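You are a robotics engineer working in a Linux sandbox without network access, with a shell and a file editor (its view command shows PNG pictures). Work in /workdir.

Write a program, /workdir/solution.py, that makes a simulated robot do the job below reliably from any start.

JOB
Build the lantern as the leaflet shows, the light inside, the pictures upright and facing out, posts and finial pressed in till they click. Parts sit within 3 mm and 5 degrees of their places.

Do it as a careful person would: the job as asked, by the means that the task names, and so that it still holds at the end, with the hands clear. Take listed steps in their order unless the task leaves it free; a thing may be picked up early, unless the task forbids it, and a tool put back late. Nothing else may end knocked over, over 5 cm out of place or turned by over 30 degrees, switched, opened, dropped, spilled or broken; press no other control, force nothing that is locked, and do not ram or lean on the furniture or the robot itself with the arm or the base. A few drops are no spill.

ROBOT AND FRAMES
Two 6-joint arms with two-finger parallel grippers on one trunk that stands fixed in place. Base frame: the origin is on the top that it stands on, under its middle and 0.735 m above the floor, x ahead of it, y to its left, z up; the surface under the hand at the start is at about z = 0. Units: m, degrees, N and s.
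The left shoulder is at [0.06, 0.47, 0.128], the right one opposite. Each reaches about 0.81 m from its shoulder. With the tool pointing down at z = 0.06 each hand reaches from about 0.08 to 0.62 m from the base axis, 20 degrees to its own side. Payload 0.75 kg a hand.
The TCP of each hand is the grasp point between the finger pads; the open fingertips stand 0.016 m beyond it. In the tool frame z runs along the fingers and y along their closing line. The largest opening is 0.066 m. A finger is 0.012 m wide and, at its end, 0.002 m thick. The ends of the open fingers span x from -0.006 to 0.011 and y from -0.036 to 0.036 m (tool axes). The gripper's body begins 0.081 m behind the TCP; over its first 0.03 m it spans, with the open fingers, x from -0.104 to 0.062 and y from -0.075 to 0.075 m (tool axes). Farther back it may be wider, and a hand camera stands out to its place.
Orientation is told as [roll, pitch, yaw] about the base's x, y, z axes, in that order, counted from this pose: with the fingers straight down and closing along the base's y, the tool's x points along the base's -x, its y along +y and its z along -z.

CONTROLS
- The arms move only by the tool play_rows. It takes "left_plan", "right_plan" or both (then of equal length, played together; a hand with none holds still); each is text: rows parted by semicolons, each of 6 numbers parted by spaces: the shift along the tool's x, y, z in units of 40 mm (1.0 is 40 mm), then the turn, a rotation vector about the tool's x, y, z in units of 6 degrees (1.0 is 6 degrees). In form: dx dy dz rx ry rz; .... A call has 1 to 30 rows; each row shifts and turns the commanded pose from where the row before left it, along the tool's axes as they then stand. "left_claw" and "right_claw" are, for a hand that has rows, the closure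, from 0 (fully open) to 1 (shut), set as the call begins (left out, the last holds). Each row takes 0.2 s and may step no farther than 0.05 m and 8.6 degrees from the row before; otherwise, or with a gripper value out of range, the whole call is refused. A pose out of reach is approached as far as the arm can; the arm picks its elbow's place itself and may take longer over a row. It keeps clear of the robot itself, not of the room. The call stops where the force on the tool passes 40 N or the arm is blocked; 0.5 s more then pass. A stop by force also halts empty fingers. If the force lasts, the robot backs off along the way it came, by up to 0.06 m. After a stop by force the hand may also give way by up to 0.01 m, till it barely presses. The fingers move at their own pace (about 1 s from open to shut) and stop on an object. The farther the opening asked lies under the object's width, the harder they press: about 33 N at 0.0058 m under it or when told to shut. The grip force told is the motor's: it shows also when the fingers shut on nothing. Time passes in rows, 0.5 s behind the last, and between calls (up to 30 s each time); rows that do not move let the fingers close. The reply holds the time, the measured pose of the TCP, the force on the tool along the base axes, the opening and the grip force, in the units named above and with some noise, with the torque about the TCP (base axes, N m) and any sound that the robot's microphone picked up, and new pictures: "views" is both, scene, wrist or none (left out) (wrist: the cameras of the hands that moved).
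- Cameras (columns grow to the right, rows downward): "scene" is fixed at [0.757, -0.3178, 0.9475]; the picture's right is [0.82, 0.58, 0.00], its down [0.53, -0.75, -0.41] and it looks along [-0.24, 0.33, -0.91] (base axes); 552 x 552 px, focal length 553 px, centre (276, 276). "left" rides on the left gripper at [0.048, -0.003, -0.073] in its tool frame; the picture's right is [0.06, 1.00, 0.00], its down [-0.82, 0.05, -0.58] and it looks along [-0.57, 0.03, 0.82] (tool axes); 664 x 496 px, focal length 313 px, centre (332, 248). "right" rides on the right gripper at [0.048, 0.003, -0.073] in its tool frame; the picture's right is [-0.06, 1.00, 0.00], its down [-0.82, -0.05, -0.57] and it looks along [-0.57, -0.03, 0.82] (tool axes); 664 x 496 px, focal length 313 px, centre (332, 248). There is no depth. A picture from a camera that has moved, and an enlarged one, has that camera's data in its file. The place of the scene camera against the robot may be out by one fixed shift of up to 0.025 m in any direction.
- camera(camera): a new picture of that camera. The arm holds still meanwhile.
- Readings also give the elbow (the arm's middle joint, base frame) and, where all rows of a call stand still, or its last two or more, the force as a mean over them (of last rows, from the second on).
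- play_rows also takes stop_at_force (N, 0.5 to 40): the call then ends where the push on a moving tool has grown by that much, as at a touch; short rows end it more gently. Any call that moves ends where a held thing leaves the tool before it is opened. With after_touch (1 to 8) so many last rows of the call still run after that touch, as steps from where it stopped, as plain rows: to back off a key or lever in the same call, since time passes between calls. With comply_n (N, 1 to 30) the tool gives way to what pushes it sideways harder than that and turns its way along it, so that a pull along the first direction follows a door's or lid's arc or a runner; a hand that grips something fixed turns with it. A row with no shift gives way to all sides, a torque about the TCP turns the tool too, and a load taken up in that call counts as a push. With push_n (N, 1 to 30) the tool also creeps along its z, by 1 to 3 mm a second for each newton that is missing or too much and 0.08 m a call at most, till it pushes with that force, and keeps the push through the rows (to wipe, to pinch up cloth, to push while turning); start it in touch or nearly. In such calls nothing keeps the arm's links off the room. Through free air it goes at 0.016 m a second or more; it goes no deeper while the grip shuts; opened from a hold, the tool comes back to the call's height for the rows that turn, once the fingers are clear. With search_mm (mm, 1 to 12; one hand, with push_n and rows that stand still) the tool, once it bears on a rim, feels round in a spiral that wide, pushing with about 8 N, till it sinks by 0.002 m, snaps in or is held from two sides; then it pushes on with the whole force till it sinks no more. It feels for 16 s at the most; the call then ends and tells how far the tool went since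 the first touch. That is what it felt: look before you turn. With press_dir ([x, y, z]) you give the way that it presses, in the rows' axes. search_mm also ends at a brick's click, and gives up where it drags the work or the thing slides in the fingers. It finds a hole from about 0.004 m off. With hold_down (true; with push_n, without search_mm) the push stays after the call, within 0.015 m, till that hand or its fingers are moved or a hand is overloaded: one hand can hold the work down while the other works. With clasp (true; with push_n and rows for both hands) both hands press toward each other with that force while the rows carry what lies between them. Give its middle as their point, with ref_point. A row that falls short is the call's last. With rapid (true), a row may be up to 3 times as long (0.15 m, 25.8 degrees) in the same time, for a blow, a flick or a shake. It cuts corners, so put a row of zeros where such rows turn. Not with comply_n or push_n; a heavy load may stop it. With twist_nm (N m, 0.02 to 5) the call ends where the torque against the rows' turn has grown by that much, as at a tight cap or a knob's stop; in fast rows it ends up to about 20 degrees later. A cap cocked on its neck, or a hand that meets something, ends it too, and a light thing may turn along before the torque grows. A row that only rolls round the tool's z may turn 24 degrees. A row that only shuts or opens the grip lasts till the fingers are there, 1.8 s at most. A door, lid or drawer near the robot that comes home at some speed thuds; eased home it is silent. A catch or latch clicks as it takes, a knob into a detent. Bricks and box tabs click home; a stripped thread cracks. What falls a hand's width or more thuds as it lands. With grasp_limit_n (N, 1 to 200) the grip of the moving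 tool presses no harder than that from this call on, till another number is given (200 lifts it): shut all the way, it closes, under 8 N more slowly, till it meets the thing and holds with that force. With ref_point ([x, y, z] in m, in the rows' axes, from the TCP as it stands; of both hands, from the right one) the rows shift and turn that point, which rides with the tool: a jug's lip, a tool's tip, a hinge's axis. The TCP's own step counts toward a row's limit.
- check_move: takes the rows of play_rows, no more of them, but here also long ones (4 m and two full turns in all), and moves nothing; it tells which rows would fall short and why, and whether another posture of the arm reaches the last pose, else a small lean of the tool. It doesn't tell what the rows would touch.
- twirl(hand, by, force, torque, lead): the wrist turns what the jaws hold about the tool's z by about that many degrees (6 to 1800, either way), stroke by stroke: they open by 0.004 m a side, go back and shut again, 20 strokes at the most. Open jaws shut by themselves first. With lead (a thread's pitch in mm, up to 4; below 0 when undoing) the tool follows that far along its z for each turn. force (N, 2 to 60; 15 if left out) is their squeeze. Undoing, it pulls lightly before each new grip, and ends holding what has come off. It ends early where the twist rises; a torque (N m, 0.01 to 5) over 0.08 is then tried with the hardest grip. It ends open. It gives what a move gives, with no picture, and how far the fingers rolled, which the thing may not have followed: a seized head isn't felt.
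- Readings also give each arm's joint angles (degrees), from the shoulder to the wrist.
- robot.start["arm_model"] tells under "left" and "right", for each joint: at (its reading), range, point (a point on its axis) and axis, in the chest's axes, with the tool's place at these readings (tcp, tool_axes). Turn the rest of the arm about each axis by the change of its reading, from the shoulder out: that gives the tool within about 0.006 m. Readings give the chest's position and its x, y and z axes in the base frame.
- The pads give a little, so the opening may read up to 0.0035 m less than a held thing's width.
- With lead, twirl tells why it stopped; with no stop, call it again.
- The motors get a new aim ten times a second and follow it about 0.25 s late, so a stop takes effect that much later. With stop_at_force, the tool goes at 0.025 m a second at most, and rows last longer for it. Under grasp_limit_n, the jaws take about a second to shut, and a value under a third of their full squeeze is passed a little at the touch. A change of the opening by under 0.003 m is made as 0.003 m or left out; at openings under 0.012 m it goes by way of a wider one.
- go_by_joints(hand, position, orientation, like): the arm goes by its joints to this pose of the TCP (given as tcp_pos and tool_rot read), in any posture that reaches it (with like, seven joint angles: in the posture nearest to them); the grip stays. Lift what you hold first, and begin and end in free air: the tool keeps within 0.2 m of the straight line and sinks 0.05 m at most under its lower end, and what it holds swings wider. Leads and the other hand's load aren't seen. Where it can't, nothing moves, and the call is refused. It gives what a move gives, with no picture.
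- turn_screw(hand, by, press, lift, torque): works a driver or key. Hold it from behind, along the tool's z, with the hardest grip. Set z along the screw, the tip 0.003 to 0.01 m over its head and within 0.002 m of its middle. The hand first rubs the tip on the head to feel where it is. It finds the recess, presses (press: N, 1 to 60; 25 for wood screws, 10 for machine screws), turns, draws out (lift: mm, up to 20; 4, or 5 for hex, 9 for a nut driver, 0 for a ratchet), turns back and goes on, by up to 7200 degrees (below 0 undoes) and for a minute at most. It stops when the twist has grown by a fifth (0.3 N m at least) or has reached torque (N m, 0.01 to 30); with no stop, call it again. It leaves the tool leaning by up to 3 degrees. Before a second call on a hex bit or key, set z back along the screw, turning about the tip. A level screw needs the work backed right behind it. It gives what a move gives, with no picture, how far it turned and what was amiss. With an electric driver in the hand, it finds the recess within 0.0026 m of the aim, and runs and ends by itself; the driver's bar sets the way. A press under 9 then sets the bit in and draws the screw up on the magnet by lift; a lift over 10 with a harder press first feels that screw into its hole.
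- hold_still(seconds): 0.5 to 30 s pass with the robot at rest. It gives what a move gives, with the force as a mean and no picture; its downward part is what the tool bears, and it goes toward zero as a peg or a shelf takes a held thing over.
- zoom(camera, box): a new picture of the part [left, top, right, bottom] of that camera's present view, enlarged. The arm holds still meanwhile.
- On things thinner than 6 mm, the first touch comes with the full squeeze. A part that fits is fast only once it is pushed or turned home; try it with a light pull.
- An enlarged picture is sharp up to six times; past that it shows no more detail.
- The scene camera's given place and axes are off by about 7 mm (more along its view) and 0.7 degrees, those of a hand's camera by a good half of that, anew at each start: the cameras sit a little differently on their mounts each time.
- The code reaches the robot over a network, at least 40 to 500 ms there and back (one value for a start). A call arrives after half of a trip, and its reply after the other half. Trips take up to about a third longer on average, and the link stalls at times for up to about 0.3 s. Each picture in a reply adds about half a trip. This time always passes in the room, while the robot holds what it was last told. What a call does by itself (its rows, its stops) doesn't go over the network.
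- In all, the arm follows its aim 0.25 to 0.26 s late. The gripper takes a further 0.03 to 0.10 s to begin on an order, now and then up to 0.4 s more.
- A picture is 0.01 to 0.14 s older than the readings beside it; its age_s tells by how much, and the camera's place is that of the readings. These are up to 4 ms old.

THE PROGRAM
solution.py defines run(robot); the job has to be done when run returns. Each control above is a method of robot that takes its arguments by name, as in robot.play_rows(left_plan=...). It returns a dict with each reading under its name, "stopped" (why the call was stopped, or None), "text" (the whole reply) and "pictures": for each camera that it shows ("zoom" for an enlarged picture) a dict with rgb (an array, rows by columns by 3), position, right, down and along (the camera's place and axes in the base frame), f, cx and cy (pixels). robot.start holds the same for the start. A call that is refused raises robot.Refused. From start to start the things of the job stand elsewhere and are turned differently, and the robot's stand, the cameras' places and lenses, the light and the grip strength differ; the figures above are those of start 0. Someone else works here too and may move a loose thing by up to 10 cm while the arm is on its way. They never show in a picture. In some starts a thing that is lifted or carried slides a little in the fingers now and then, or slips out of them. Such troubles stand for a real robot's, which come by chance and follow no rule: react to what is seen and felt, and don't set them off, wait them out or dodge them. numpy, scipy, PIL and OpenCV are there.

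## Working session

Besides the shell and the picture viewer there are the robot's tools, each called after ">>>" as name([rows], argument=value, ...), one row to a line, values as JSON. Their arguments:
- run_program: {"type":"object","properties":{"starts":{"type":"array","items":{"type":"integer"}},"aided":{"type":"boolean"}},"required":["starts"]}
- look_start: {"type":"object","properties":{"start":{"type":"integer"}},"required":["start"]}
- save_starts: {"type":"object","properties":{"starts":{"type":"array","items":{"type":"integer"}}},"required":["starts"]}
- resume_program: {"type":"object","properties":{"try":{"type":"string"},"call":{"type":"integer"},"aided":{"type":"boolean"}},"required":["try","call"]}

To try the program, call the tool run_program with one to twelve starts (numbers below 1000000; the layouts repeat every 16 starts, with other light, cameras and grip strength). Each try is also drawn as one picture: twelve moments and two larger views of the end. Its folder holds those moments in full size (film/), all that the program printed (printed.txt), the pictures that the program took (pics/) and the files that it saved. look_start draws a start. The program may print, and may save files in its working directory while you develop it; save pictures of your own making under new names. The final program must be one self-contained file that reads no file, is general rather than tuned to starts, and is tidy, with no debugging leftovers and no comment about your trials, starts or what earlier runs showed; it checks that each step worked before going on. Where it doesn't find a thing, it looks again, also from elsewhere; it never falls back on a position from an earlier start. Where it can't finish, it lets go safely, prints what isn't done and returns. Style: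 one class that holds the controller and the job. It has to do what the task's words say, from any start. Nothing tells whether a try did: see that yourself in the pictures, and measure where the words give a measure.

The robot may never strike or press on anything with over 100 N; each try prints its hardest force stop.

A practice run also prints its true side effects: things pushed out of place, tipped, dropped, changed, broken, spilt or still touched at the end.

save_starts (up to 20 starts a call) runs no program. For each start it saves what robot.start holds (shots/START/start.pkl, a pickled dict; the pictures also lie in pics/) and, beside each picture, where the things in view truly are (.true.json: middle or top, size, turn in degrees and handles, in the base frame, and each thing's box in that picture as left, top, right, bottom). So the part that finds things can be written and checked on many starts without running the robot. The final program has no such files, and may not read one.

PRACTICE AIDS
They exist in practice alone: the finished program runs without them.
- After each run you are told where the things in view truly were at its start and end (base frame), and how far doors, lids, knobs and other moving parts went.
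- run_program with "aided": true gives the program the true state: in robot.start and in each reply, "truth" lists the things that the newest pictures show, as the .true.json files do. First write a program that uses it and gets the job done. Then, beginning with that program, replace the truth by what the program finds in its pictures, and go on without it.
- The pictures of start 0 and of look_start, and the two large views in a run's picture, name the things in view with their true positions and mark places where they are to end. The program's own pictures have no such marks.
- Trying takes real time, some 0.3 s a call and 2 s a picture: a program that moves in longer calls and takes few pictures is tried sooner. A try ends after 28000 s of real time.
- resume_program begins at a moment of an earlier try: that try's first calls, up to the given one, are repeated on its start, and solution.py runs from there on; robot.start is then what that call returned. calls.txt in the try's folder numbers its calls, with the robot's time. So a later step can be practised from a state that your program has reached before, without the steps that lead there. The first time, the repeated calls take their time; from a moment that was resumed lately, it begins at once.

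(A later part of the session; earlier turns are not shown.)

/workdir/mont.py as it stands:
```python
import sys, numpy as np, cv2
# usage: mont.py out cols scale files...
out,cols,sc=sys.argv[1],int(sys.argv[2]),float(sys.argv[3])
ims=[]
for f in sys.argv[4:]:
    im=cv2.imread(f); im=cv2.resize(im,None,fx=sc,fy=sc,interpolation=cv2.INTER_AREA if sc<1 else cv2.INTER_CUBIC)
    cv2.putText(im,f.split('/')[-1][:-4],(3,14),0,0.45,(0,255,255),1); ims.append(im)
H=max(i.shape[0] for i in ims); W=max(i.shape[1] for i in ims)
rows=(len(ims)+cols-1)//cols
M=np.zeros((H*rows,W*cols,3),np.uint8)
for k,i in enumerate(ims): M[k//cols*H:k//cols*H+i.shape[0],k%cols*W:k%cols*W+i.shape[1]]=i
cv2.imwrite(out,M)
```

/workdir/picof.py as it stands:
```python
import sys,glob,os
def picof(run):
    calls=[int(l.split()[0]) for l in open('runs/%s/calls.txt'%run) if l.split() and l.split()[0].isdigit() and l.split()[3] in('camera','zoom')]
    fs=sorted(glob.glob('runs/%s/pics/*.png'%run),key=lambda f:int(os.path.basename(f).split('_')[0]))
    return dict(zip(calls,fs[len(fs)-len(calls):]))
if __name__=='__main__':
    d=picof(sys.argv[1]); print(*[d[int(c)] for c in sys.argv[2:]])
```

>>> run_program(starts=[96,97,98,99,100,101,102,103,104,105,106,107])

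```text
start 96: the program ran to its end; ended at 1099 s after 578 calls; force stops 0; side effects: none; picture: runs/034_start96/film.png
truly, at the start (base frame, m): light puck middle [0.58, -0.067, 0.028], turned 23.0 degrees; picture panel middle [0.557, 0.058, 0.051], turned 90.0 degrees; picture panel middle [0.557, 0.16, 0.051], turned 90.0 degrees; picture panel middle [0.472, 0.058, 0.051], turned 90.0 degrees; picture panel middle [0.472, 0.16, 0.051], turned 90.0 degrees; lantern roof middle [0.389, -0.36, 0.03], turned -33.0 degrees; corner post middle [0.555, -0.195, 0.061], turned 90.0 degrees; corner post middle [0.555, -0.265, 0.061], turned 90.0 degrees; corner post middle [0.477, -0.195, 0.061], turned 90.0 degrees; corner post middle [0.477, -0.265, 0.061], turned 90.0 degrees; finial middle [0.479, 0.244, 0.012], turned 75.0 degrees; leaflet middle [0.2, -0.1, 0.133], turned 90.0 degrees; lantern base middle [0.47, -0.07, 0.02], turned 90.0 degrees; lantern kit board middle [0.47, -0.07, 0.013], turned 90.0 degrees
truly, at the end (base frame, m): light puck middle [0.468, -0.071, 0.036], turned 74.0 degrees; picture panel middle [0.558, 0.058, 0.051], turned 90.0 degrees; picture panel middle [0.605, 0.191, 0.016], turned 137.0 degrees; picture panel middle [0.473, 0.058, 0.051], turned 90.0 degrees; picture panel middle [0.473, 0.16, 0.051], turned 90.0 degrees; lantern roof middle [0.389, -0.36, 0.03], turned -33.0 degrees; corner post middle [0.505, -0.109, 0.068], turned 0.0 degrees; corner post middle [0.429, -0.108, 0.068], turned 89.0 degrees; corner post middle [0.506, -0.033, 0.068], turned -180.0 degrees; corner post middle [0.43, -0.032, 0.068], turned -91.0 degrees; finial middle [0.514, 0.265, 0.009], turned -145.0 degrees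; leaflet middle [0.2, -0.1, 0.133], turned 90.0 degrees
DROP post mid
Setback: forced drop.
Setback: no grip brings the post to its place.
Setback: no grip brings the post to its place.
Setback: the post is not where it was.
Setback: the fingers missed the panel.
Setback: no grip brings the panel to its place.
Setback: no grip brings the panel to its place.
Setback: no grip brings the panel to its place.
Setback: no grip brings the panel to its place.
Setback: no grip brings the panel to its place.
Setback: no grip brings the panel to its place.
Setback: no grip brings the panel to its place.
Giving up: the panel could not be put in.
Not done: 4 x panel not in place, 1 x roof not in place, 1 x finial not in place.
real 1602 s, cpu 241 s

start 97: the program ran to its end; ended at 1146 s after 820 calls; force stops 0; side effects: none; picture: runs/034_start97/film.png
truly, at the start (base frame, m): light puck middle [0.647, 0.041, 0.017], turned 152.0 degrees; picture panel middle [0.557, 0.008, 0.051], turned 90.0 degrees; picture panel middle [0.557, 0.11, 0.051], turned 90.0 degrees; picture panel middle [0.472, 0.008, 0.051], turned 90.0 degrees; picture panel middle [0.472, 0.11, 0.051], turned 90.0 degrees; lantern roof middle [0.38, -0.315, 0.03], turned 90.0 degrees; corner post middle [0.555, -0.245, 0.061], turned 90.0 degrees; corner post middle [0.555, -0.315, 0.061], turned 90.0 degrees; corner post middle [0.477, -0.245, 0.061], turned 90.0 degrees; corner post middle [0.477, -0.315, 0.061], turned 90.0 degrees; finial middle [0.431, -0.218, 0.02], turned -33.0 degrees; leaflet middle [0.186, -0.109, 0.133], turned 91.0 degrees; lantern base middle [0.47, -0.12, 0.02], turned 90.0 degrees; lantern kit board middle [0.47, -0.12, 0.013], turned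 90.0 degrees
truly, at the end (base frame, m): picture panel middle [0.463, -0.154, 0.069], turned 2.0 degrees; picture panel middle [0.459, -0.078, 0.069], turned -178.0 degrees; picture panel middle [0.499, -0.115, 0.069], turned 92.0 degrees; lantern roof middle [0.461, -0.116, 0.128], turned -88.0 degrees; corner post middle [0.5, -0.152, 0.068], turned -88.0 degrees; corner post middle [0.425, -0.155, 0.068], turned 92.0 degrees; corner post middle [0.498, -0.076, 0.068], turned 92.0 degrees; corner post middle [0.422, -0.079, 0.068], turned 2.0 degrees; finial middle [0.461, -0.116, 0.156], turned -51.0 degrees; leaflet middle [0.186, -0.109, 0.133], turned 91.0 degrees; lantern base middle [0.461, -0.116, 0.02], turned 92.0 degrees; lantern kit board middle [0.47, -0.12, 0.013], turned 90.0 degrees
DROP post mid
Setback: forced drop.
Setback: no grip brings the post to its place.
Setback: no grip brings the post to its place.
The lantern is built.
real 1952 s, cpu 256 s

start 98: the program ran to its end; ended at 1062 s after 622 calls; force stops 0; side effects: none; picture: runs/034_start98/film.png
truly, at the start (base frame, m): light puck middle [0.638, -0.032, 0.023], turned -43.0 degrees; picture panel middle [0.557, 0.058, 0.051], turned 90.0 degrees; picture panel middle [0.557, 0.16, 0.051], turned 90.0 degrees; picture panel middle [0.472, 0.058, 0.051], turned 90.0 degrees; picture panel middle [0.472, 0.16, 0.051], turned 90.0 degrees; lantern roof middle [0.38, -0.265, 0.03], turned 90.0 degrees; corner post middle [0.555, -0.195, 0.061], turned 90.0 degrees; corner post middle [0.555, -0.265, 0.061], turned 90.0 degrees; corner post middle [0.477, -0.195, 0.061], turned 90.0 degrees; corner post middle [0.477, -0.265, 0.061], turned 90.0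 degrees; finial middle [0.337, 0.089, 0.02], turned -74.0 degrees; leaflet middle [0.166, -0.08, 0.133], turned 92.0 degrees; lantern base middle [0.47, -0.07, 0.02], turned 90.0 degrees; lantern kit board middle [0.47, -0.07, 0.013], turned 90.0 degrees
truly, at the end (base frame, m): light puck middle [0.464, -0.073, 0.036], turned 124.0 degrees; picture panel middle [0.557, 0.058, 0.051], turned 90.0 degrees; picture panel middle [0.557, 0.16, 0.051], turned 90.0 degrees; picture panel middle [0.472, 0.058, 0.051], turned 90.0 degrees; picture panel middle [0.288, -0.19, 0.014], turned 0.0 degrees; lantern roof middle [0.38, -0.265, 0.03], turned 90.0 degrees; corner post middle [0.502, -0.111, 0.068], turned 90.0 degrees; corner post middle [0.426, -0.111, 0.068], turned 90.0 degrees; corner post middle [0.503, -0.035, 0.068], turned 89.0 degrees; corner post middle [0.427, -0.035, 0.068], turned -90.0 degrees; finial middle [0.337, 0.089, 0.02], turned -74.0 degrees
DROP panel mid
Setback: forced drop.
Setback: the panel is not to be found.
Setback: the panel is not to be found.
Setback: the panel is not where it was.
Setback: no grip brings the panel to its place.
Setback: the panel is not to be found.
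Setback: no grip brings the panel to its place.
Setback: no grip brings the panel to its place.
Giving up: the panel could not be put in.
Not done: 4 x panel not in place, 1 x roof not in place, 1 x finial not in place.
real 1721 s, cpu 335 s

start 99: the program ran to its end; ended at 1288 s after 775 calls; force stops 0; side effects: none; picture: runs/034_start99/film.png
truly, at the start (base frame, m): light puck middle [0.592, -0.068, 0.028], turned 162.0 degrees; picture panel middle [0.557, 0.058, 0.051], turned 90.0 degrees; picture panel middle [0.557, 0.16, 0.051], turned 90.0 degrees; picture panel middle [0.472, 0.058, 0.051], turned 90.0 degrees; picture panel middle [0.472, 0.16, 0.051], turned 90.0 degrees; lantern roof middle [0.498, -0.361, 0.03], turned -155.0 degrees; corner post middle [0.555, -0.195, 0.061], turned 90.0 degrees; corner post middle [0.555, -0.265, 0.061], turned 90.0 degrees; corner post middle [0.477, -0.195, 0.061], turned 90.0 degrees; corner post middle [0.477, -0.265, 0.061], turned 90.0 degrees; finial middle [0.393, 0.225, 0.02], turned 132.0 degrees; leaflet middle [0.174, -0.084, 0.133], turned 88.0 degrees; lantern base middle [0.47, -0.07, 0.02], turned 90.0 degrees; lantern kit board middle [0.47, -0.07, 0.013], turned 90.0 degrees
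truly, at the end (base frame, m): picture panel middle [0.5, -0.076, 0.069], turned 92.0 degrees; picture panel middle [0.463, -0.116, 0.069], turned 2.0 degrees; picture panel middle [0.424, -0.079, 0.069], turned -88.0 degrees; lantern roof middle [0.461, -0.078, 0.128], turned -88.0 degrees; corner post middle [0.425, -0.117, 0.068], turned 92.0 degrees; corner post middle [0.422, -0.041, 0.068], turned 92.0 degrees; corner post middle [0.498, -0.038, 0.068], turned 92.0 degrees; corner post middle [0.501, -0.114, 0.068], turned 93.0 degrees; finial middle [0.461, -0.078, 0.156], turned 170.0 degrees
DROP post mid
Setback: forced drop.
Setback: no grip brings the post to its place.
The lantern is built.
real 2015 s, cpu 212 s

start 100: the program ran to its end; ended at 1138 s after 720 calls; force stops 0; side effects: none; picture: runs/034_start100/film.png
truly, at the start (base frame, m): light puck middle [0.595, 0.002, 0.028], turned -98.0 degrees; picture panel middle [0.557, 0.108, 0.051], turned 90.0 degrees; picture panel middle [0.557, 0.21, 0.051], turned 90.0 degrees; picture panel middle [0.472, 0.108, 0.051], turned 90.0 degrees; picture panel middle [0.472, 0.21, 0.051], turned 90.0 degrees; lantern roof middle [0.452, -0.312, 0.03], turned -33.0 degrees; corner post middle [0.555, -0.145, 0.061], turned 90.0 degrees; corner post middle [0.555, -0.215, 0.061], turned 90.0 degrees; corner post middle [0.477, -0.145, 0.061], turned 90.0 degrees; corner post middle [0.477, -0.215, 0.061], turned 90.0 degrees; finial middle [0.39, -0.06, 0.02], turned -25.0 degrees; leaflet middle [0.194, -0.047, 0.133], turned 86.0 degrees; lantern base middle [0.47, -0.02, 0.02], turned 90.0 degrees; lantern kit board middle [0.47, -0.02, 0.013], turned 90.0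 degrees
truly, at the end (base frame, m): picture panel middle [0.464, 0.015, 0.069], turned -177.0 degrees; picture panel middle [0.504, -0.021, 0.069], turned 93.0 degrees; picture panel middle [0.467, -0.061, 0.069], turned 2.0 degrees; lantern roof middle [0.466, -0.022, 0.128], turned 92.0 degrees; corner post middle [0.505, -0.059, 0.068], turned 93.0 degrees; corner post middle [0.429, -0.062, 0.068], turned 92.0 degrees; corner post middle [0.502, 0.017, 0.068], turned 92.0 degrees; corner post middle [0.426, 0.014, 0.068], turned 92.0 degrees; finial middle [0.466, -0.022, 0.156], turned -137.0 degrees
DROP panel over
Setback: forced drop.
The lantern is built.
real 1860 s, cpu 206 s

start 101: the program ran to its end; ended at 1472 s after 773 calls; force stops 0; side effects: none; picture: runs/034_start101/film.png
truly, at the start (base frame, m): light puck middle [0.333, -0.216, 0.028], turned -173.0 degrees; picture panel middle [0.557, 0.008, 0.051], turned 90.0 degrees; picture panel middle [0.557, 0.11, 0.051], turned 90.0 degrees; picture panel middle [0.472, 0.008, 0.051], turned 90.0 degrees; picture panel middle [0.472, 0.11, 0.051], turned 90.0 degrees; lantern roof middle [0.38, -0.315, 0.03], turned 90.0 degrees; corner post middle [0.555, -0.245, 0.061], turned 90.0 degrees; corner post middle [0.555, -0.315, 0.061], turned 90.0 degrees; corner post middle [0.477, -0.245, 0.061], turned 90.0 degrees; corner post middle [0.477, -0.315, 0.061], turned 90.0 degrees; finial middle [0.322, 0.038, 0.02], turned 127.0 degrees
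truly, at the end (base frame, m): picture panel middle [0.502, -0.126, 0.069], turned 88.0 degrees; picture panel middle [0.427, -0.123, 0.069], turned -92.0 degrees; picture panel middle [0.462, -0.162, 0.069], turned -2.0 degrees; lantern roof middle [0.464, -0.125, 0.128], turned -92.0 degrees; corner post middle [0.425, -0.161, 0.068], turned 88.0 degrees; corner post middle [0.428, -0.085, 0.068], turned 88.0 degrees; corner post middle [0.504, -0.088, 0.068], turned -2.0 degrees; corner post middle [0.501, -0.164, 0.068], turned -92.0 degrees; finial middle [0.464, -0.125, 0.156], turned 169.0 degrees; lantern base middle [0.464, -0.124, 0.02], turned 88.0 degrees; lantern kit board middle [0.47, -0.12, 0.013], turned 90.0 degrees; leaflet middle [0.174, -0.099, 0.133], turned 89.0 degrees
DROP panel mid
Setback: forced drop.
The lantern is built.
real 2234 s, cpu 219 s

start 102: the program ran to its end; ended at 899 s after 652 calls; force stops 0; side effects: none; picture: runs/034_start102/film.png
truly, at the start (base frame, m): light puck middle [0.538, -0.259, 0.028], turned -43.0 degrees; picture panel middle [0.557, 0.158, 0.051], turned 90.0 degrees; picture panel middle [0.557, 0.26, 0.051], turned 90.0 degrees; picture panel middle [0.472, 0.158, 0.051], turned 90.0 degrees; picture panel middle [0.472, 0.26, 0.051], turned 90.0 degrees; lantern roof middle [0.373, -0.098, 0.03], turned -95.0 degrees; corner post middle [0.555, -0.095, 0.061], turned 90.0 degrees; corner post middle [0.555, -0.165, 0.061], turned 90.0 degrees; corner post middle [0.477, -0.095, 0.061], turned 90.0 degrees; corner post middle [0.477, -0.165, 0.061], turned 90.0 degrees; finial middle [0.601, 0.217, 0.02], turned 65.0 degrees; lantern base middle [0.47, 0.03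, 0.02], turned 90.0 degrees; lantern kit board middle [0.47, 0.03, 0.013], turned 90.0 degrees; leaflet middle [0.177, 0.01, 0.133], turned 88.0 degrees
truly, at the end (base frame, m): picture panel middle [0.507, 0.032, 0.069], turned 91.0 degrees; picture panel middle [0.468, 0.069, 0.069], turned -179.0 degrees; lantern roof middle [0.469, 0.031, 0.128], turned -179.0 degrees; corner post middle [0.43, 0.069, 0.068], turned -179.0 degrees; corner post middle [0.431, -0.007, 0.068], turned 90.0 degrees; corner post middle [0.506, 0.07, 0.068], turned -179.0 degrees; corner post middle [0.507, -0.006, 0.068], turned 91.0 degrees; finial middle [0.469, 0.031, 0.156], turned 88.0 degrees
DROP post mid
Setback: forced drop.
The lantern is built.
real 1515 s, cpu 175 s

start 103: the program ran to its end; ended at 1213 s after 739 calls; force stops 0; side effects: none; picture: runs/034_start103/film.png
truly, at the start (base frame, m): light puck middle [0.638, -0.24, 0.023], turned -171.0 degrees; picture panel middle [0.557, 0.058, 0.051], turned 90.0 degrees; picture panel middle [0.557, 0.16, 0.051], turned 90.0 degrees; picture panel middle [0.472, 0.058, 0.051], turned 90.0 degrees; picture panel middle [0.472, 0.16, 0.051], turned 90.0 degrees; lantern roof middle [0.376, -0.231, 0.03], turned 75.0 degrees; corner post middle [0.555, -0.195, 0.061], turned 90.0 degrees; corner post middle [0.555, -0.265, 0.061], turned 90.0 degrees; corner post middle [0.477, -0.195, 0.061], turned 90.0 degrees; corner post middle [0.477, -0.265, 0.061], turned 90.0 degrees; finial middle [0.462, 0.254, 0.009], turned 36.0 degrees; leaflet middle [0.185, -0.066, 0.133], turned 86.0 degrees; lantern base middle [0.47, -0.07, 0.02], turned 90.0 degrees; lantern kit board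 middle [0.47, -0.07, 0.013], turned 90.0 degrees
truly, at the end (base frame, m): picture panel middle [0.502, -0.072, 0.069], turned 92.0 degrees; picture panel middle [0.426, -0.074, 0.069], turned -88.0 degrees; lantern roof middle [0.463, -0.074, 0.128], turned -88.0 degrees; corner post middle [0.424, -0.037, 0.068], turned -178.0 degrees; corner post middle [0.427, -0.112, 0.068], turned 92.0 degrees; corner post middle [0.5, -0.034, 0.068], turned 3.0 degrees; corner post middle [0.503, -0.11, 0.068], turned -177.0 degrees; finial middle [0.463, -0.074, 0.156], turned 42.0 degrees
DROP panel over
Setback: forced drop.
Setback: the panel is not to be found.
Setback: the finial is not where it was.
The lantern is built.
real 1849 s, cpu 219 s

start 104: the program ran to its end; ended at 1351 s after 706 calls; force stops 0; side effects: none; picture: runs/034_start104/film.png
truly, at the start (base frame, m): light puck middle [0.522, -0.355, 0.028], turned -38.0 degrees; picture panel middle [0.557, 0.058, 0.051], turned 90.0 degrees; picture panel middle [0.557, 0.16, 0.051], turned 90.0 degrees; picture panel middle [0.472, 0.058, 0.051], turned 90.0 degrees; picture panel middle [0.472, 0.16, 0.051], turned 90.0 degrees; lantern roof middle [0.38, -0.265, 0.03], turned 90.0 degrees; corner post middle [0.555, -0.195, 0.061], turned 90.0 degrees; corner post middle [0.555, -0.265, 0.061], turned 90.0 degrees; corner post middle [0.477, -0.195, 0.061], turned 90.0 degrees; corner post middle [0.477, -0.265, 0.061], turned 90.0 degrees; finial middle [0.421, -0.149, 0.02], turned -98.0 degrees; leaflet middle [0.162, -0.059, 0.133], turned 89.0 degrees; lantern base middle [0.47, -0.07, 0.02], turned 90.0 degrees; lantern kit board middle [0.47, -0.07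, 0.013], turned 90.0 degrees
truly, at the end (base frame, m): picture panel middle [0.471, -0.031, 0.069], turned -178.0 degrees; picture panel middle [0.51, -0.068, 0.069], turned 91.0 degrees; picture panel middle [0.434, -0.07, 0.069], turned -88.0 degrees; lantern roof middle [0.473, -0.068, 0.128], turned -88.0 degrees; corner post middle [0.511, -0.106, 0.068], turned -178.0 degrees; corner post middle [0.435, -0.108, 0.068], turned 92.0 degrees; corner post middle [0.509, -0.03, 0.068], turned 1.0 degrees; corner post middle [0.433, -0.032, 0.068], turned -88.0 degrees; finial middle [0.473, -0.068, 0.156], turned -159.0 degrees
Setback: the puck caught on the rim.
DROP post mid
Setback: forced drop.
The lantern is built.
real 2092 s, cpu 240 s

start 105: the program ran to its end; ended at 1487 s after 804 calls; force stops 0; side effects: none; picture: runs/034_start105/film.png
truly, at the start (base frame, m): light puck middle [0.359, 0.003, 0.028], turned 102.0 degrees; picture panel middle [0.557, 0.058, 0.051], turned 90.0 degrees; picture panel middle [0.557, 0.16, 0.051], turned 90.0 degrees; picture panel middle [0.472, 0.058, 0.051], turned 90.0 degrees; picture panel middle [0.472, 0.16, 0.051], turned 90.0 degrees; lantern roof middle [0.543, -0.346, 0.03], turned 2.0 degrees; corner post middle [0.555, -0.195, 0.061], turned 90.0 degrees; corner post middle [0.555, -0.265, 0.061], turned 90.0 degrees; corner post middle [0.477, -0.195, 0.061], turned 90.0 degrees; corner post middle [0.477, -0.265, 0.061], turned 90.0 degrees; finial middle [0.652, 0.122, 0.009], turned 174.0 degrees; leaflet middle [0.194, -0.042, 0.133], turned 88.0 degrees; lantern base middle [0.47, -0.07, 0.02], turned 90.0 degrees; lantern kit board middle [0.47, -0.07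, 0.013], turned 90.0 degrees
truly, at the end (base frame, m): light puck middle [0.465, -0.072, 0.036], turned 95.0 degrees; picture panel middle [0.558, 0.058, 0.051], turned 90.0 degrees; picture panel middle [0.427, -0.073, 0.069], turned -90.0 degrees; picture panel middle [0.465, -0.034, 0.069], turned -180.0 degrees; picture panel middle [0.462, 0.069, 0.025], turned 172.0 degrees; lantern roof middle [0.543, -0.346, 0.03], turned 2.0 degrees; corner post middle [0.427, -0.034, 0.068], turned 180.0 degrees; corner post middle [0.427, -0.11, 0.068], turned 90.0 degrees; corner post middle [0.503, -0.034, 0.068], turned 0.0 degrees; corner post middle [0.503, -0.11, 0.068], turned -179.0 degrees; finial middle [0.652, 0.122, 0.009], turned 174.0 degrees
DROP panel mid
Setback: forced drop.
Setback: the panel is not to be found.
Setback: no grip brings the panel to its place.
Setback: no grip brings the panel to its place.
Setback: no grip brings the panel to its place.
Setback: the panel is not to be found.
Setback: the panel is not to be found.
Setback: the panel is not to be found.
Giving up: the panel could not be put in.
Not done: 2 x panel not in place, 1 x roof not in place, 1 x finial not in place.
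real 2080 s, cpu 333 s

start 106: the program ran to its end; ended at 941 s after 647 calls; force stops 0; side effects: none; picture: runs/034_start106/film.png
truly, at the start (base frame, m): light puck middle [0.356, -0.009, 0.028], turned -139.0 degrees; picture panel middle [0.557, 0.058, 0.051], turned 90.0 degrees; picture panel middle [0.557, 0.16, 0.051], turned 90.0 degrees; picture panel middle [0.472, 0.058, 0.051], turned 90.0 degrees; picture panel middle [0.472, 0.16, 0.051], turned 90.0 degrees; lantern roof middle [0.469, -0.359, 0.03], turned 172.0 degrees; corner post middle [0.555, -0.195, 0.061], turned 90.0 degrees; corner post middle [0.555, -0.265, 0.061], turned 90.0 degrees; corner post middle [0.477, -0.195, 0.061], turned 90.0 degrees; corner post middle [0.477, -0.265, 0.061], turned 90.0 degrees; finial middle [0.641, -0.054, 0.009], turned 120.0 degrees
truly, at the end (base frame, m): picture panel middle [0.468, -0.032, 0.069], turned -179.0 degrees; picture panel middle [0.507, -0.069, 0.069], turned 91.0 degrees; lantern roof middle [0.469, -0.071, 0.128], turned -179.0 degrees; corner post middle [0.43, -0.033, 0.068], turned -179.0 degrees; corner post middle [0.432, -0.109, 0.068], turned 91.0 degrees; corner post middle [0.506, -0.032, 0.068], turned 92.0 degrees; corner post middle [0.508, -0.108, 0.068], turned 91.0 degrees; finial middle [0.469, -0.071, 0.156], turned -144.0 degrees
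DROP roof mid
Setback: forced drop.
The lantern is built.
real 1542 s, cpu 167 s

start 107: the program ran to its end; ended at 1298 s after 829 calls; force stops 0; side effects: none; picture: runs/034_start107/film.png
truly, at the start (base frame, m): light puck middle [0.606, 0.1, 0.028], turned -15.0 degrees; picture panel middle [0.557, 0.108, 0.051], turned 90.0 degrees; picture panel middle [0.557, 0.21, 0.051], turned 90.0 degrees; picture panel middle [0.472, 0.108, 0.051], turned 90.0 degrees; picture panel middle [0.472, 0.21, 0.051], turned 90.0 degrees; lantern roof middle [0.388, -0.181, 0.03], turned -72.0 degrees; corner post middle [0.555, -0.145, 0.061], turned 90.0 degrees; corner post middle [0.555, -0.215, 0.061], turned 90.0 degrees; corner post middle [0.477, -0.145, 0.061], turned 90.0 degrees; corner post middle [0.477, -0.215, 0.061], turned 90.0 degrees; finial middle [0.393, 0.263, 0.02], turned -65.0 degrees; lantern base middle [0.47, -0.02, 0.02], turned 90.0 degrees; lantern kit board middle [0.47, -0.02, 0.013], turned 90.0 degrees; leaflet middle [0.165, -0.039, 0.133], turned 93.0 degrees
truly, at the end (base frame, m): light puck middle [0.464, -0.025, 0.036], turned 42.0 degrees; picture panel middle [0.463, 0.113, 0.026], turned 167.0 degrees; picture panel middle [0.464, -0.063, 0.069], turned 0.0 degrees; picture panel middle [0.502, -0.026, 0.069], turned 90.0 degrees; picture panel middle [0.426, -0.026, 0.069], turned -90.0 degrees; lantern roof middle [0.388, -0.181, 0.03], turned -72.0 degrees; corner post middle [0.502, -0.063, 0.068], turned 91.0 degrees; corner post middle [0.426, -0.063, 0.068], turned 90.0 degrees; corner post middle [0.502, 0.013, 0.068], turned 90.0 degrees; corner post middle [0.426, 0.013,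 0.068], turned 90.0 degrees; finial middle [0.393, 0.262, 0.02], turned -65.0 degrees
Setback: no grip brings the puck to its place.
DROP panel mid
Setback: forced drop.
Setback: the panel is not to be found.
Setback: the panel is not to be found.
Setback: the panel is not where it was.
Setback: the panel is not to be found.
Setback: the panel is not to be found.
Setback: the panel is not to be found.
Setback: the panel is not to be found.
Giving up: the panel could not be put in.
Not done: 1 x panel not in place, 1 x roof not in place, 1 x finial not in place.
real 2100 s, cpu 407 s
```

```bash
cd /workdir
cp -r src src_034; n=$(grep -n "missed the panel" runs/034_start96/log.txt | head -1 | cut -d: -f1); grep FACE runs/034_start96/log.txt; sed -n "$((n-32)),$((n+3))p" runs/034_start96/log.txt | cut -c1-230
```

```text
[10 t13] FACE [0.1 128.3 -0.0 | z 0.03 0.00 1.00 y -0.00 1.00 -0.00]
[11 t13] FACE [84.9 128.2 -0.0 | z 0.03 0.00 1.00 y -0.00 1.00 -0.00]
[12 t13] FACE [-0.1 230.1 -0.0 | z 0.03 0.00 1.00 y -0.00 1.00 -0.00]
[13 t13] FACE [84.9 230.2 0.0 | z 0.03 0.00 1.00 y -0.00 1.00 -0.00]
[431 t794] glance base 0.92/197
[432 t794] glance roof 0.96/186
[433 t794] glance finial 0.96/54
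[433 t794] CHECKPOINT panel 433
[433 t794] =========== INSTALL panel [-38.0 0.0 0.0 | z 0.00 0.00 1.00 y -0.00 -1.00 0.00]
[433 t794]   plan panel left 4.2 relay
[433 t794] > take left panel [-0.0 34.7 48.5 | z 0.00 -0.97 -0.26 y 1.00 0.00 -0.00]
[433 t794] > reach_for left panel [-0.0 34.7 48.5 | z 0.00 -0.97 -0.26 y 1.00 0.00 -0.00]
[433 t794] > travel left [559.3 233.2 69.6 | z -0.01 -0.97 -0.26 y 1.00 -0.01 -0.03] left_claw=0.7121
[435 t812]   drive left 33 rows; miss deg [ 0.1  -1.88  0.69 -1.51  1.28  0.33] mm [-1.6 -0.8 20.2] q [ -6.  44.  79. -80.  80. 120.] F [-11.5   1.4  15.4]
[437 t812]    WIDE panel 1 0.62
[437 t812] measure #88 left:0.72/181 scene:0.93/340 lantern 0.91/60
[437 t812]      left moved (2.0 5.4 -2.5 | 0.1 0.2 0.1) sd (0.1 0.2 0.3 | 0.1 0.1 0.1)
[437 t812]      base moved (-0.0 -0.0 0.0 | 0.0 0.0 0.1) sd (0.3 0.3 0.0 | 0.0 0.0 0.2) sup 1.00/21 [468.4 -70.6 29.0 | z -0.00 -0.00 1.00 y 0.02 1.00 0.00]
[437 t812]      panel moved (-0.3 -3.7 0.1 | 0.5 8.7 -0.3) sd (0.4 0.7 0.9 | 0.6 0.3 0.3) sup 0.59/82 [556.8 156.0 11.1 | z 0.18 -0.01 0.98 y 0.01 1.00 0.01]
[437 t812] > glide left [566.0 203.9 62.5 | z -0.06 -0.96 -0.26 y 0.98 -0.01 -0.18]
[438 t816]   drive left 7 rows; miss deg [ 4.27 -1.02 -0.69  0.36  1.37  0.1 ] mm [17.9 37.2 13.9] q [ -5.  49.  72. -78.  80. 107.] F [-14.5  15.5  16.9]
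[440 t816]    WIDE left 2 0.80
[440 t816] measure #89 left:0.78/242 scene:0.72/354 lantern 0.92/80
[440 t816]      left moved (2.2 -4.9 0.9 | -0.2 -0.4 0.9) sd (0.2 0.5 0.2 | 0.1 0.1 0.1)
[440 t816]      base moved (-0.1 -0.0 0.0 | 0.0 0.0 0.1) sd (0.3 0.4 0.0 | 0.0 0.0 0.2) sup 0.99/26 [468.3 -70.7 29.0 | z -0.00 -0.00 1.00 y 0.02 1.00 0.00]
[440 t816]      panel moved (0.1 -0.0 -0.0 | 0.0 -0.1 0.0) sd (0.3 0.5 0.7 | 0.5 0.3 0.2) sup 0.69/83 [556.9 156.0 11.0 | z 0.18 -0.01 0.98 y 0.01 1.00 0.01]
[440 t816] > glide left [565.8 190.3 59.0 | z -0.06 -0.96 -0.26 y 0.98 -0.01 -0.18]
[441 t821]   drive left 8 rows; miss deg [-2.09  0.82  0.97 -0.22 -1.54  0.31] mm [-10.4 -16.9 -14.2] q [-12.  51.  72. -78.  77. 107.] F [-7.7  2.1  3.8]
[441 t821] > glide left [565.8 190.3 59.0 | z -0.06 -0.96 -0.26 y 0.98 -0.01 -0.18]
[442 t823]   drive left 5 rows; miss deg [-0.14  0.    0.29  0.9  -0.78 -0.43] mm [-0.8  0.1 -5.2] q [-10.  51.  72. -77.  78. 107.] F [ 1.1 -0.5 -5.4]
[442 t823] > glide left [565.8 190.3 59.0 | z -0.06 -0.96 -0.26 y 0.98 -0.01 -0.18]
[443 t825]   drive left 5 rows; miss deg [-0.05 -0.12 -0.19  0.11 -0.14  0.32] mm [ 0.9 -0.4  1.5] q [-10.  51.  71. -78.  78. 107.] F [ 8.9 -2.3 -5.5]
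[445 t828]   claw left 0.0 -> 0.0 25.2
[446 t829]   claw left 19.0 -> 19.0 0.0
[446 t829] > glide left [566.6 224.5 69.9 | z -0.06 -0.96 -0.27 y 0.99 -0.02 -0.16]
[447 t832]   drive left 7 rows; miss deg [-0.23  0.29  0.17  0.77 -0.22  0.17] mm [-2.5 -1.  -6. ] q [ -7.  49.  73. -75.  81. 107.] F [11. -2. -5.]
[447 t832] PRINT Setback: the fingers missed the panel.
[447 t832] > recover
[447 t832] > travel left [359.6 470.0 258.0 | z 0.00 0.00 -1.00 y 0.00 1.00 0.00]
[448 t838]   drive left 29 rows; miss deg [ 0.24 -0.24  0.45 -0.03 -0.12 -0.  ] mm [-1.5  1.2 -1.1] q [ -1. -11.  97.   2.  96.  -3.] F [ 7.5 -0.7  4. ]
```

```bash
cd /workdir && ls runs/034_start96/ov | grep "^08[89]" ; grep -n "finial" runs/034_start96/log.txt | cut -c1-170 | head -30; python3 mont.py v/a.png 3 0.9 $(python3 picof.py 034_start96 433 436 437 439 440) runs/034_start96/ov/088_0*.jpg
```

```text
088_0_left_m.jpg
088_1_scene_m.jpg
089_0_left_m.jpg
089_1_scene_m.jpg
11:[17 t13] > spot finial [ns,ns]
12:[18 t13] recognise #3 finial 1 [0.49 0.26 0.03] 1.00 [487.1 262.2 17.3 | z 0.44 -0.81 0.39 y 0.88 0.48 0.01]
28:[26 t36] glance finial 0.00/0
41:[33 t50] > study finial
49:[38 t61] recognise #10 finial 2 [0.48 0.24 0.02] 0.95 [477.7 251.7 8.0 | z 0.44 -0.81 0.39 y 0.88 0.48 0.01]
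134:[82 t148] glance finial 1.00/49
136:[82 t148]   plan finial left 3.4 
139:[85 t148] glance finial 1.00/51
189:[110 t211] glance finial 1.00/50
232:[137 t270] glance finial 1.00/50
274:[163 t324] glance finial 1.00/51
430:[255 t483] glance finial 0.15/26
431:[255 t483] > spot finial <generator object LanternBuilder.search_views at 0x7fb97f948170>
432:[258 t483] recognise #52 finial 1 [0.52 0.26 0.03] 0.97 [511.5 271.8 9.1 | z 0.57 -0.82 -0.02 y 0.82 0.57 0.00]
433:[258 t483] > study finial
439:[264 t505] recognise #54 finial 2 [0.52 0.26 0.01] 0.95 [511.6 271.8 8.9 | z 0.57 -0.82 0.00 y 0.82 0.57 0.00]
460:[272 t532] glance finial 0.96/54
565:[333 t632] glance finial 0.98/54
657:[385 t715] glance finial 0.98/54
744:[433 t794] glance finial 0.96/54
782:[452 t845] glance finial 0.96/54
808:[467 t876] glance finial 0.96/54
837:[485 t912] glance finial 0.98/54
863:[500 t943] glance finial 0.98/54
893:[518 t978] glance finial 0.98/54
922:[536 t1016] glance finial 0.98/54
951:[554 t1052] glance finial 0.96/53
993:[578 t1096] PRINT Not done: 4 x panel not in place, 1 x roof not in place, 1 x finial not in place.
```

View /workdir/v/a.png

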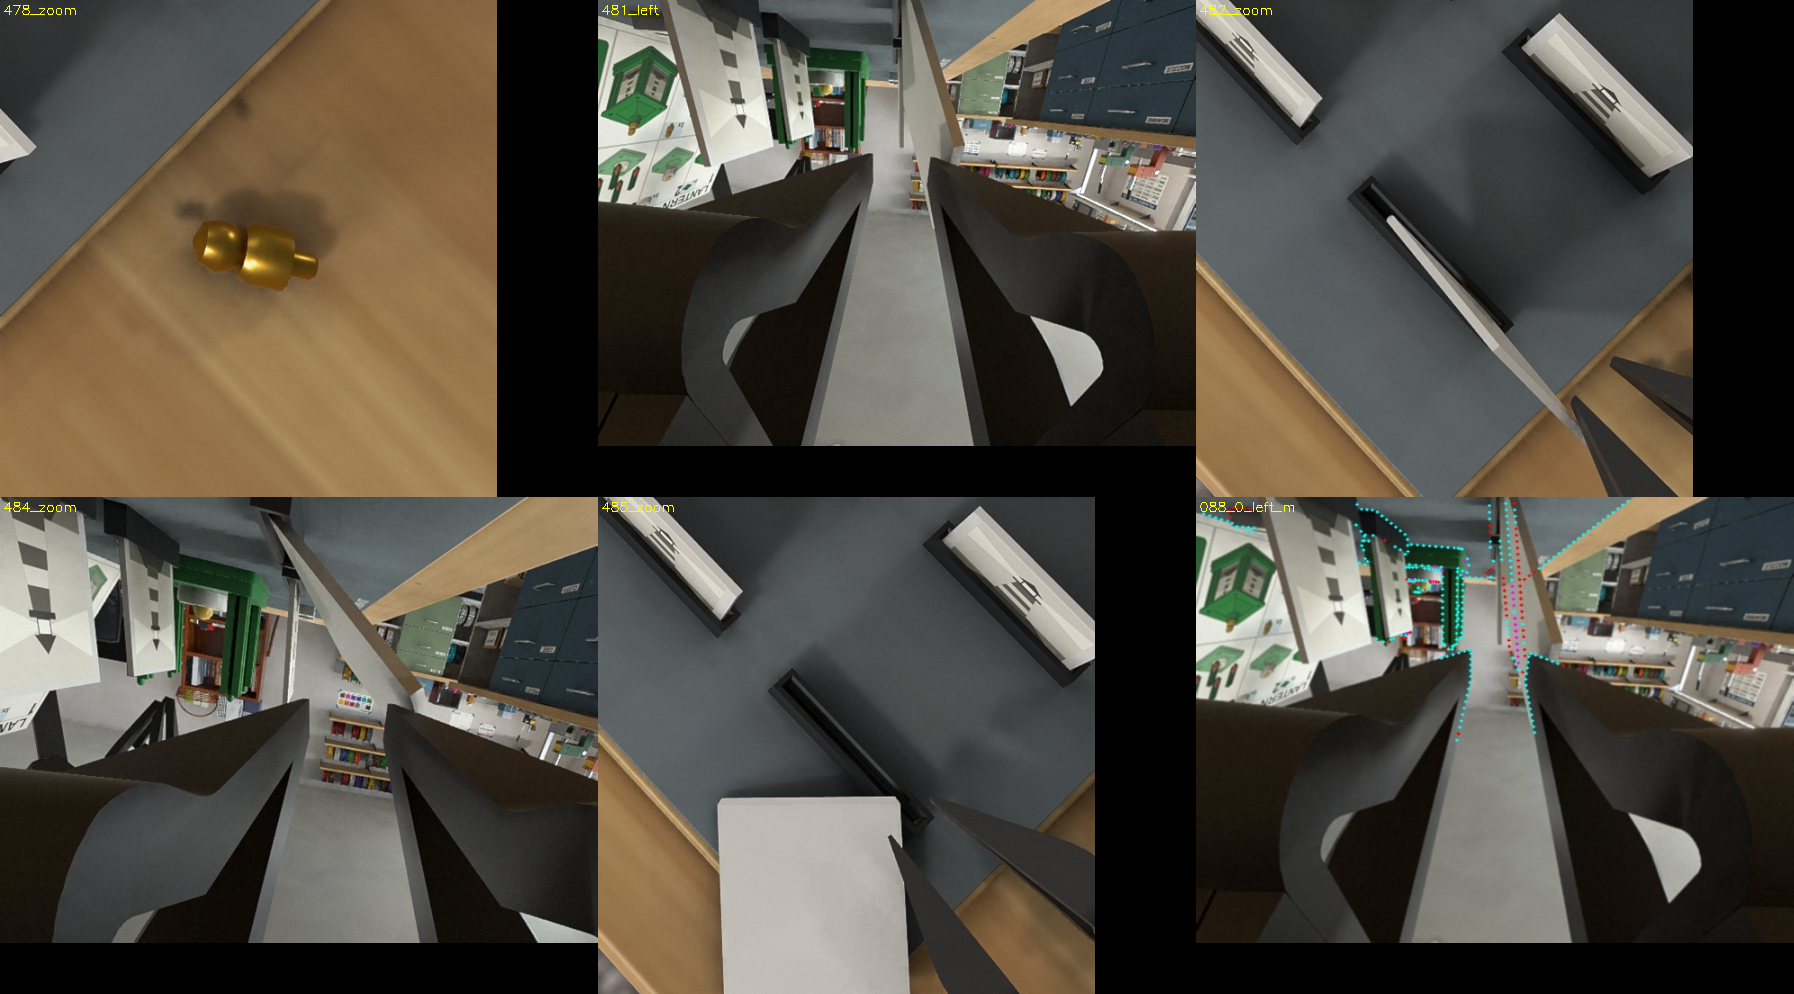

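```bash
cd /workdir && ls && wc -l src/*.py
```

```text
G.json
__pycache__
ba.py
build.sh
c_parts_dev.py
dev.py
drift.py
e1.py
e2.py
ev.sh
exp_head.py
fin.py
geofit.py
kin.py
mont.py
off.py
picof.py
pics
pst.py
runs
shots
show.sh
solution.py
src
src_024
src_025
src_026
src_028
src_029
src_030
src_033
src_034
start0
sub.py
t1.py
t10.py
t11.py
t12.py
t13.py
t14.py
t15.py
t16.py
t17.py
t18.py
t19.py
t2.py
t20.py
t21.py
t22.py
t23.py
t24.py
t25.py
t26.py
t3.py
t30.py
t31.py
t32.py
t4.py
t5.py
t6.py
t7.py
t8.py
t9.py
tools_m.py
v
zdev.py
zexp.py
zexp_drop.py
zexp_full.py
   105 src/a_head.py
    78 src/b_mesh.py
   266 src/c_parts.py
   338 src/d_vision.py
   156 src/e_arm.py
   301 src/f_robot.py
   349 src/g_sight.py
   380 src/h_hand.py
   135 src/j_job.py
  2108 total
```

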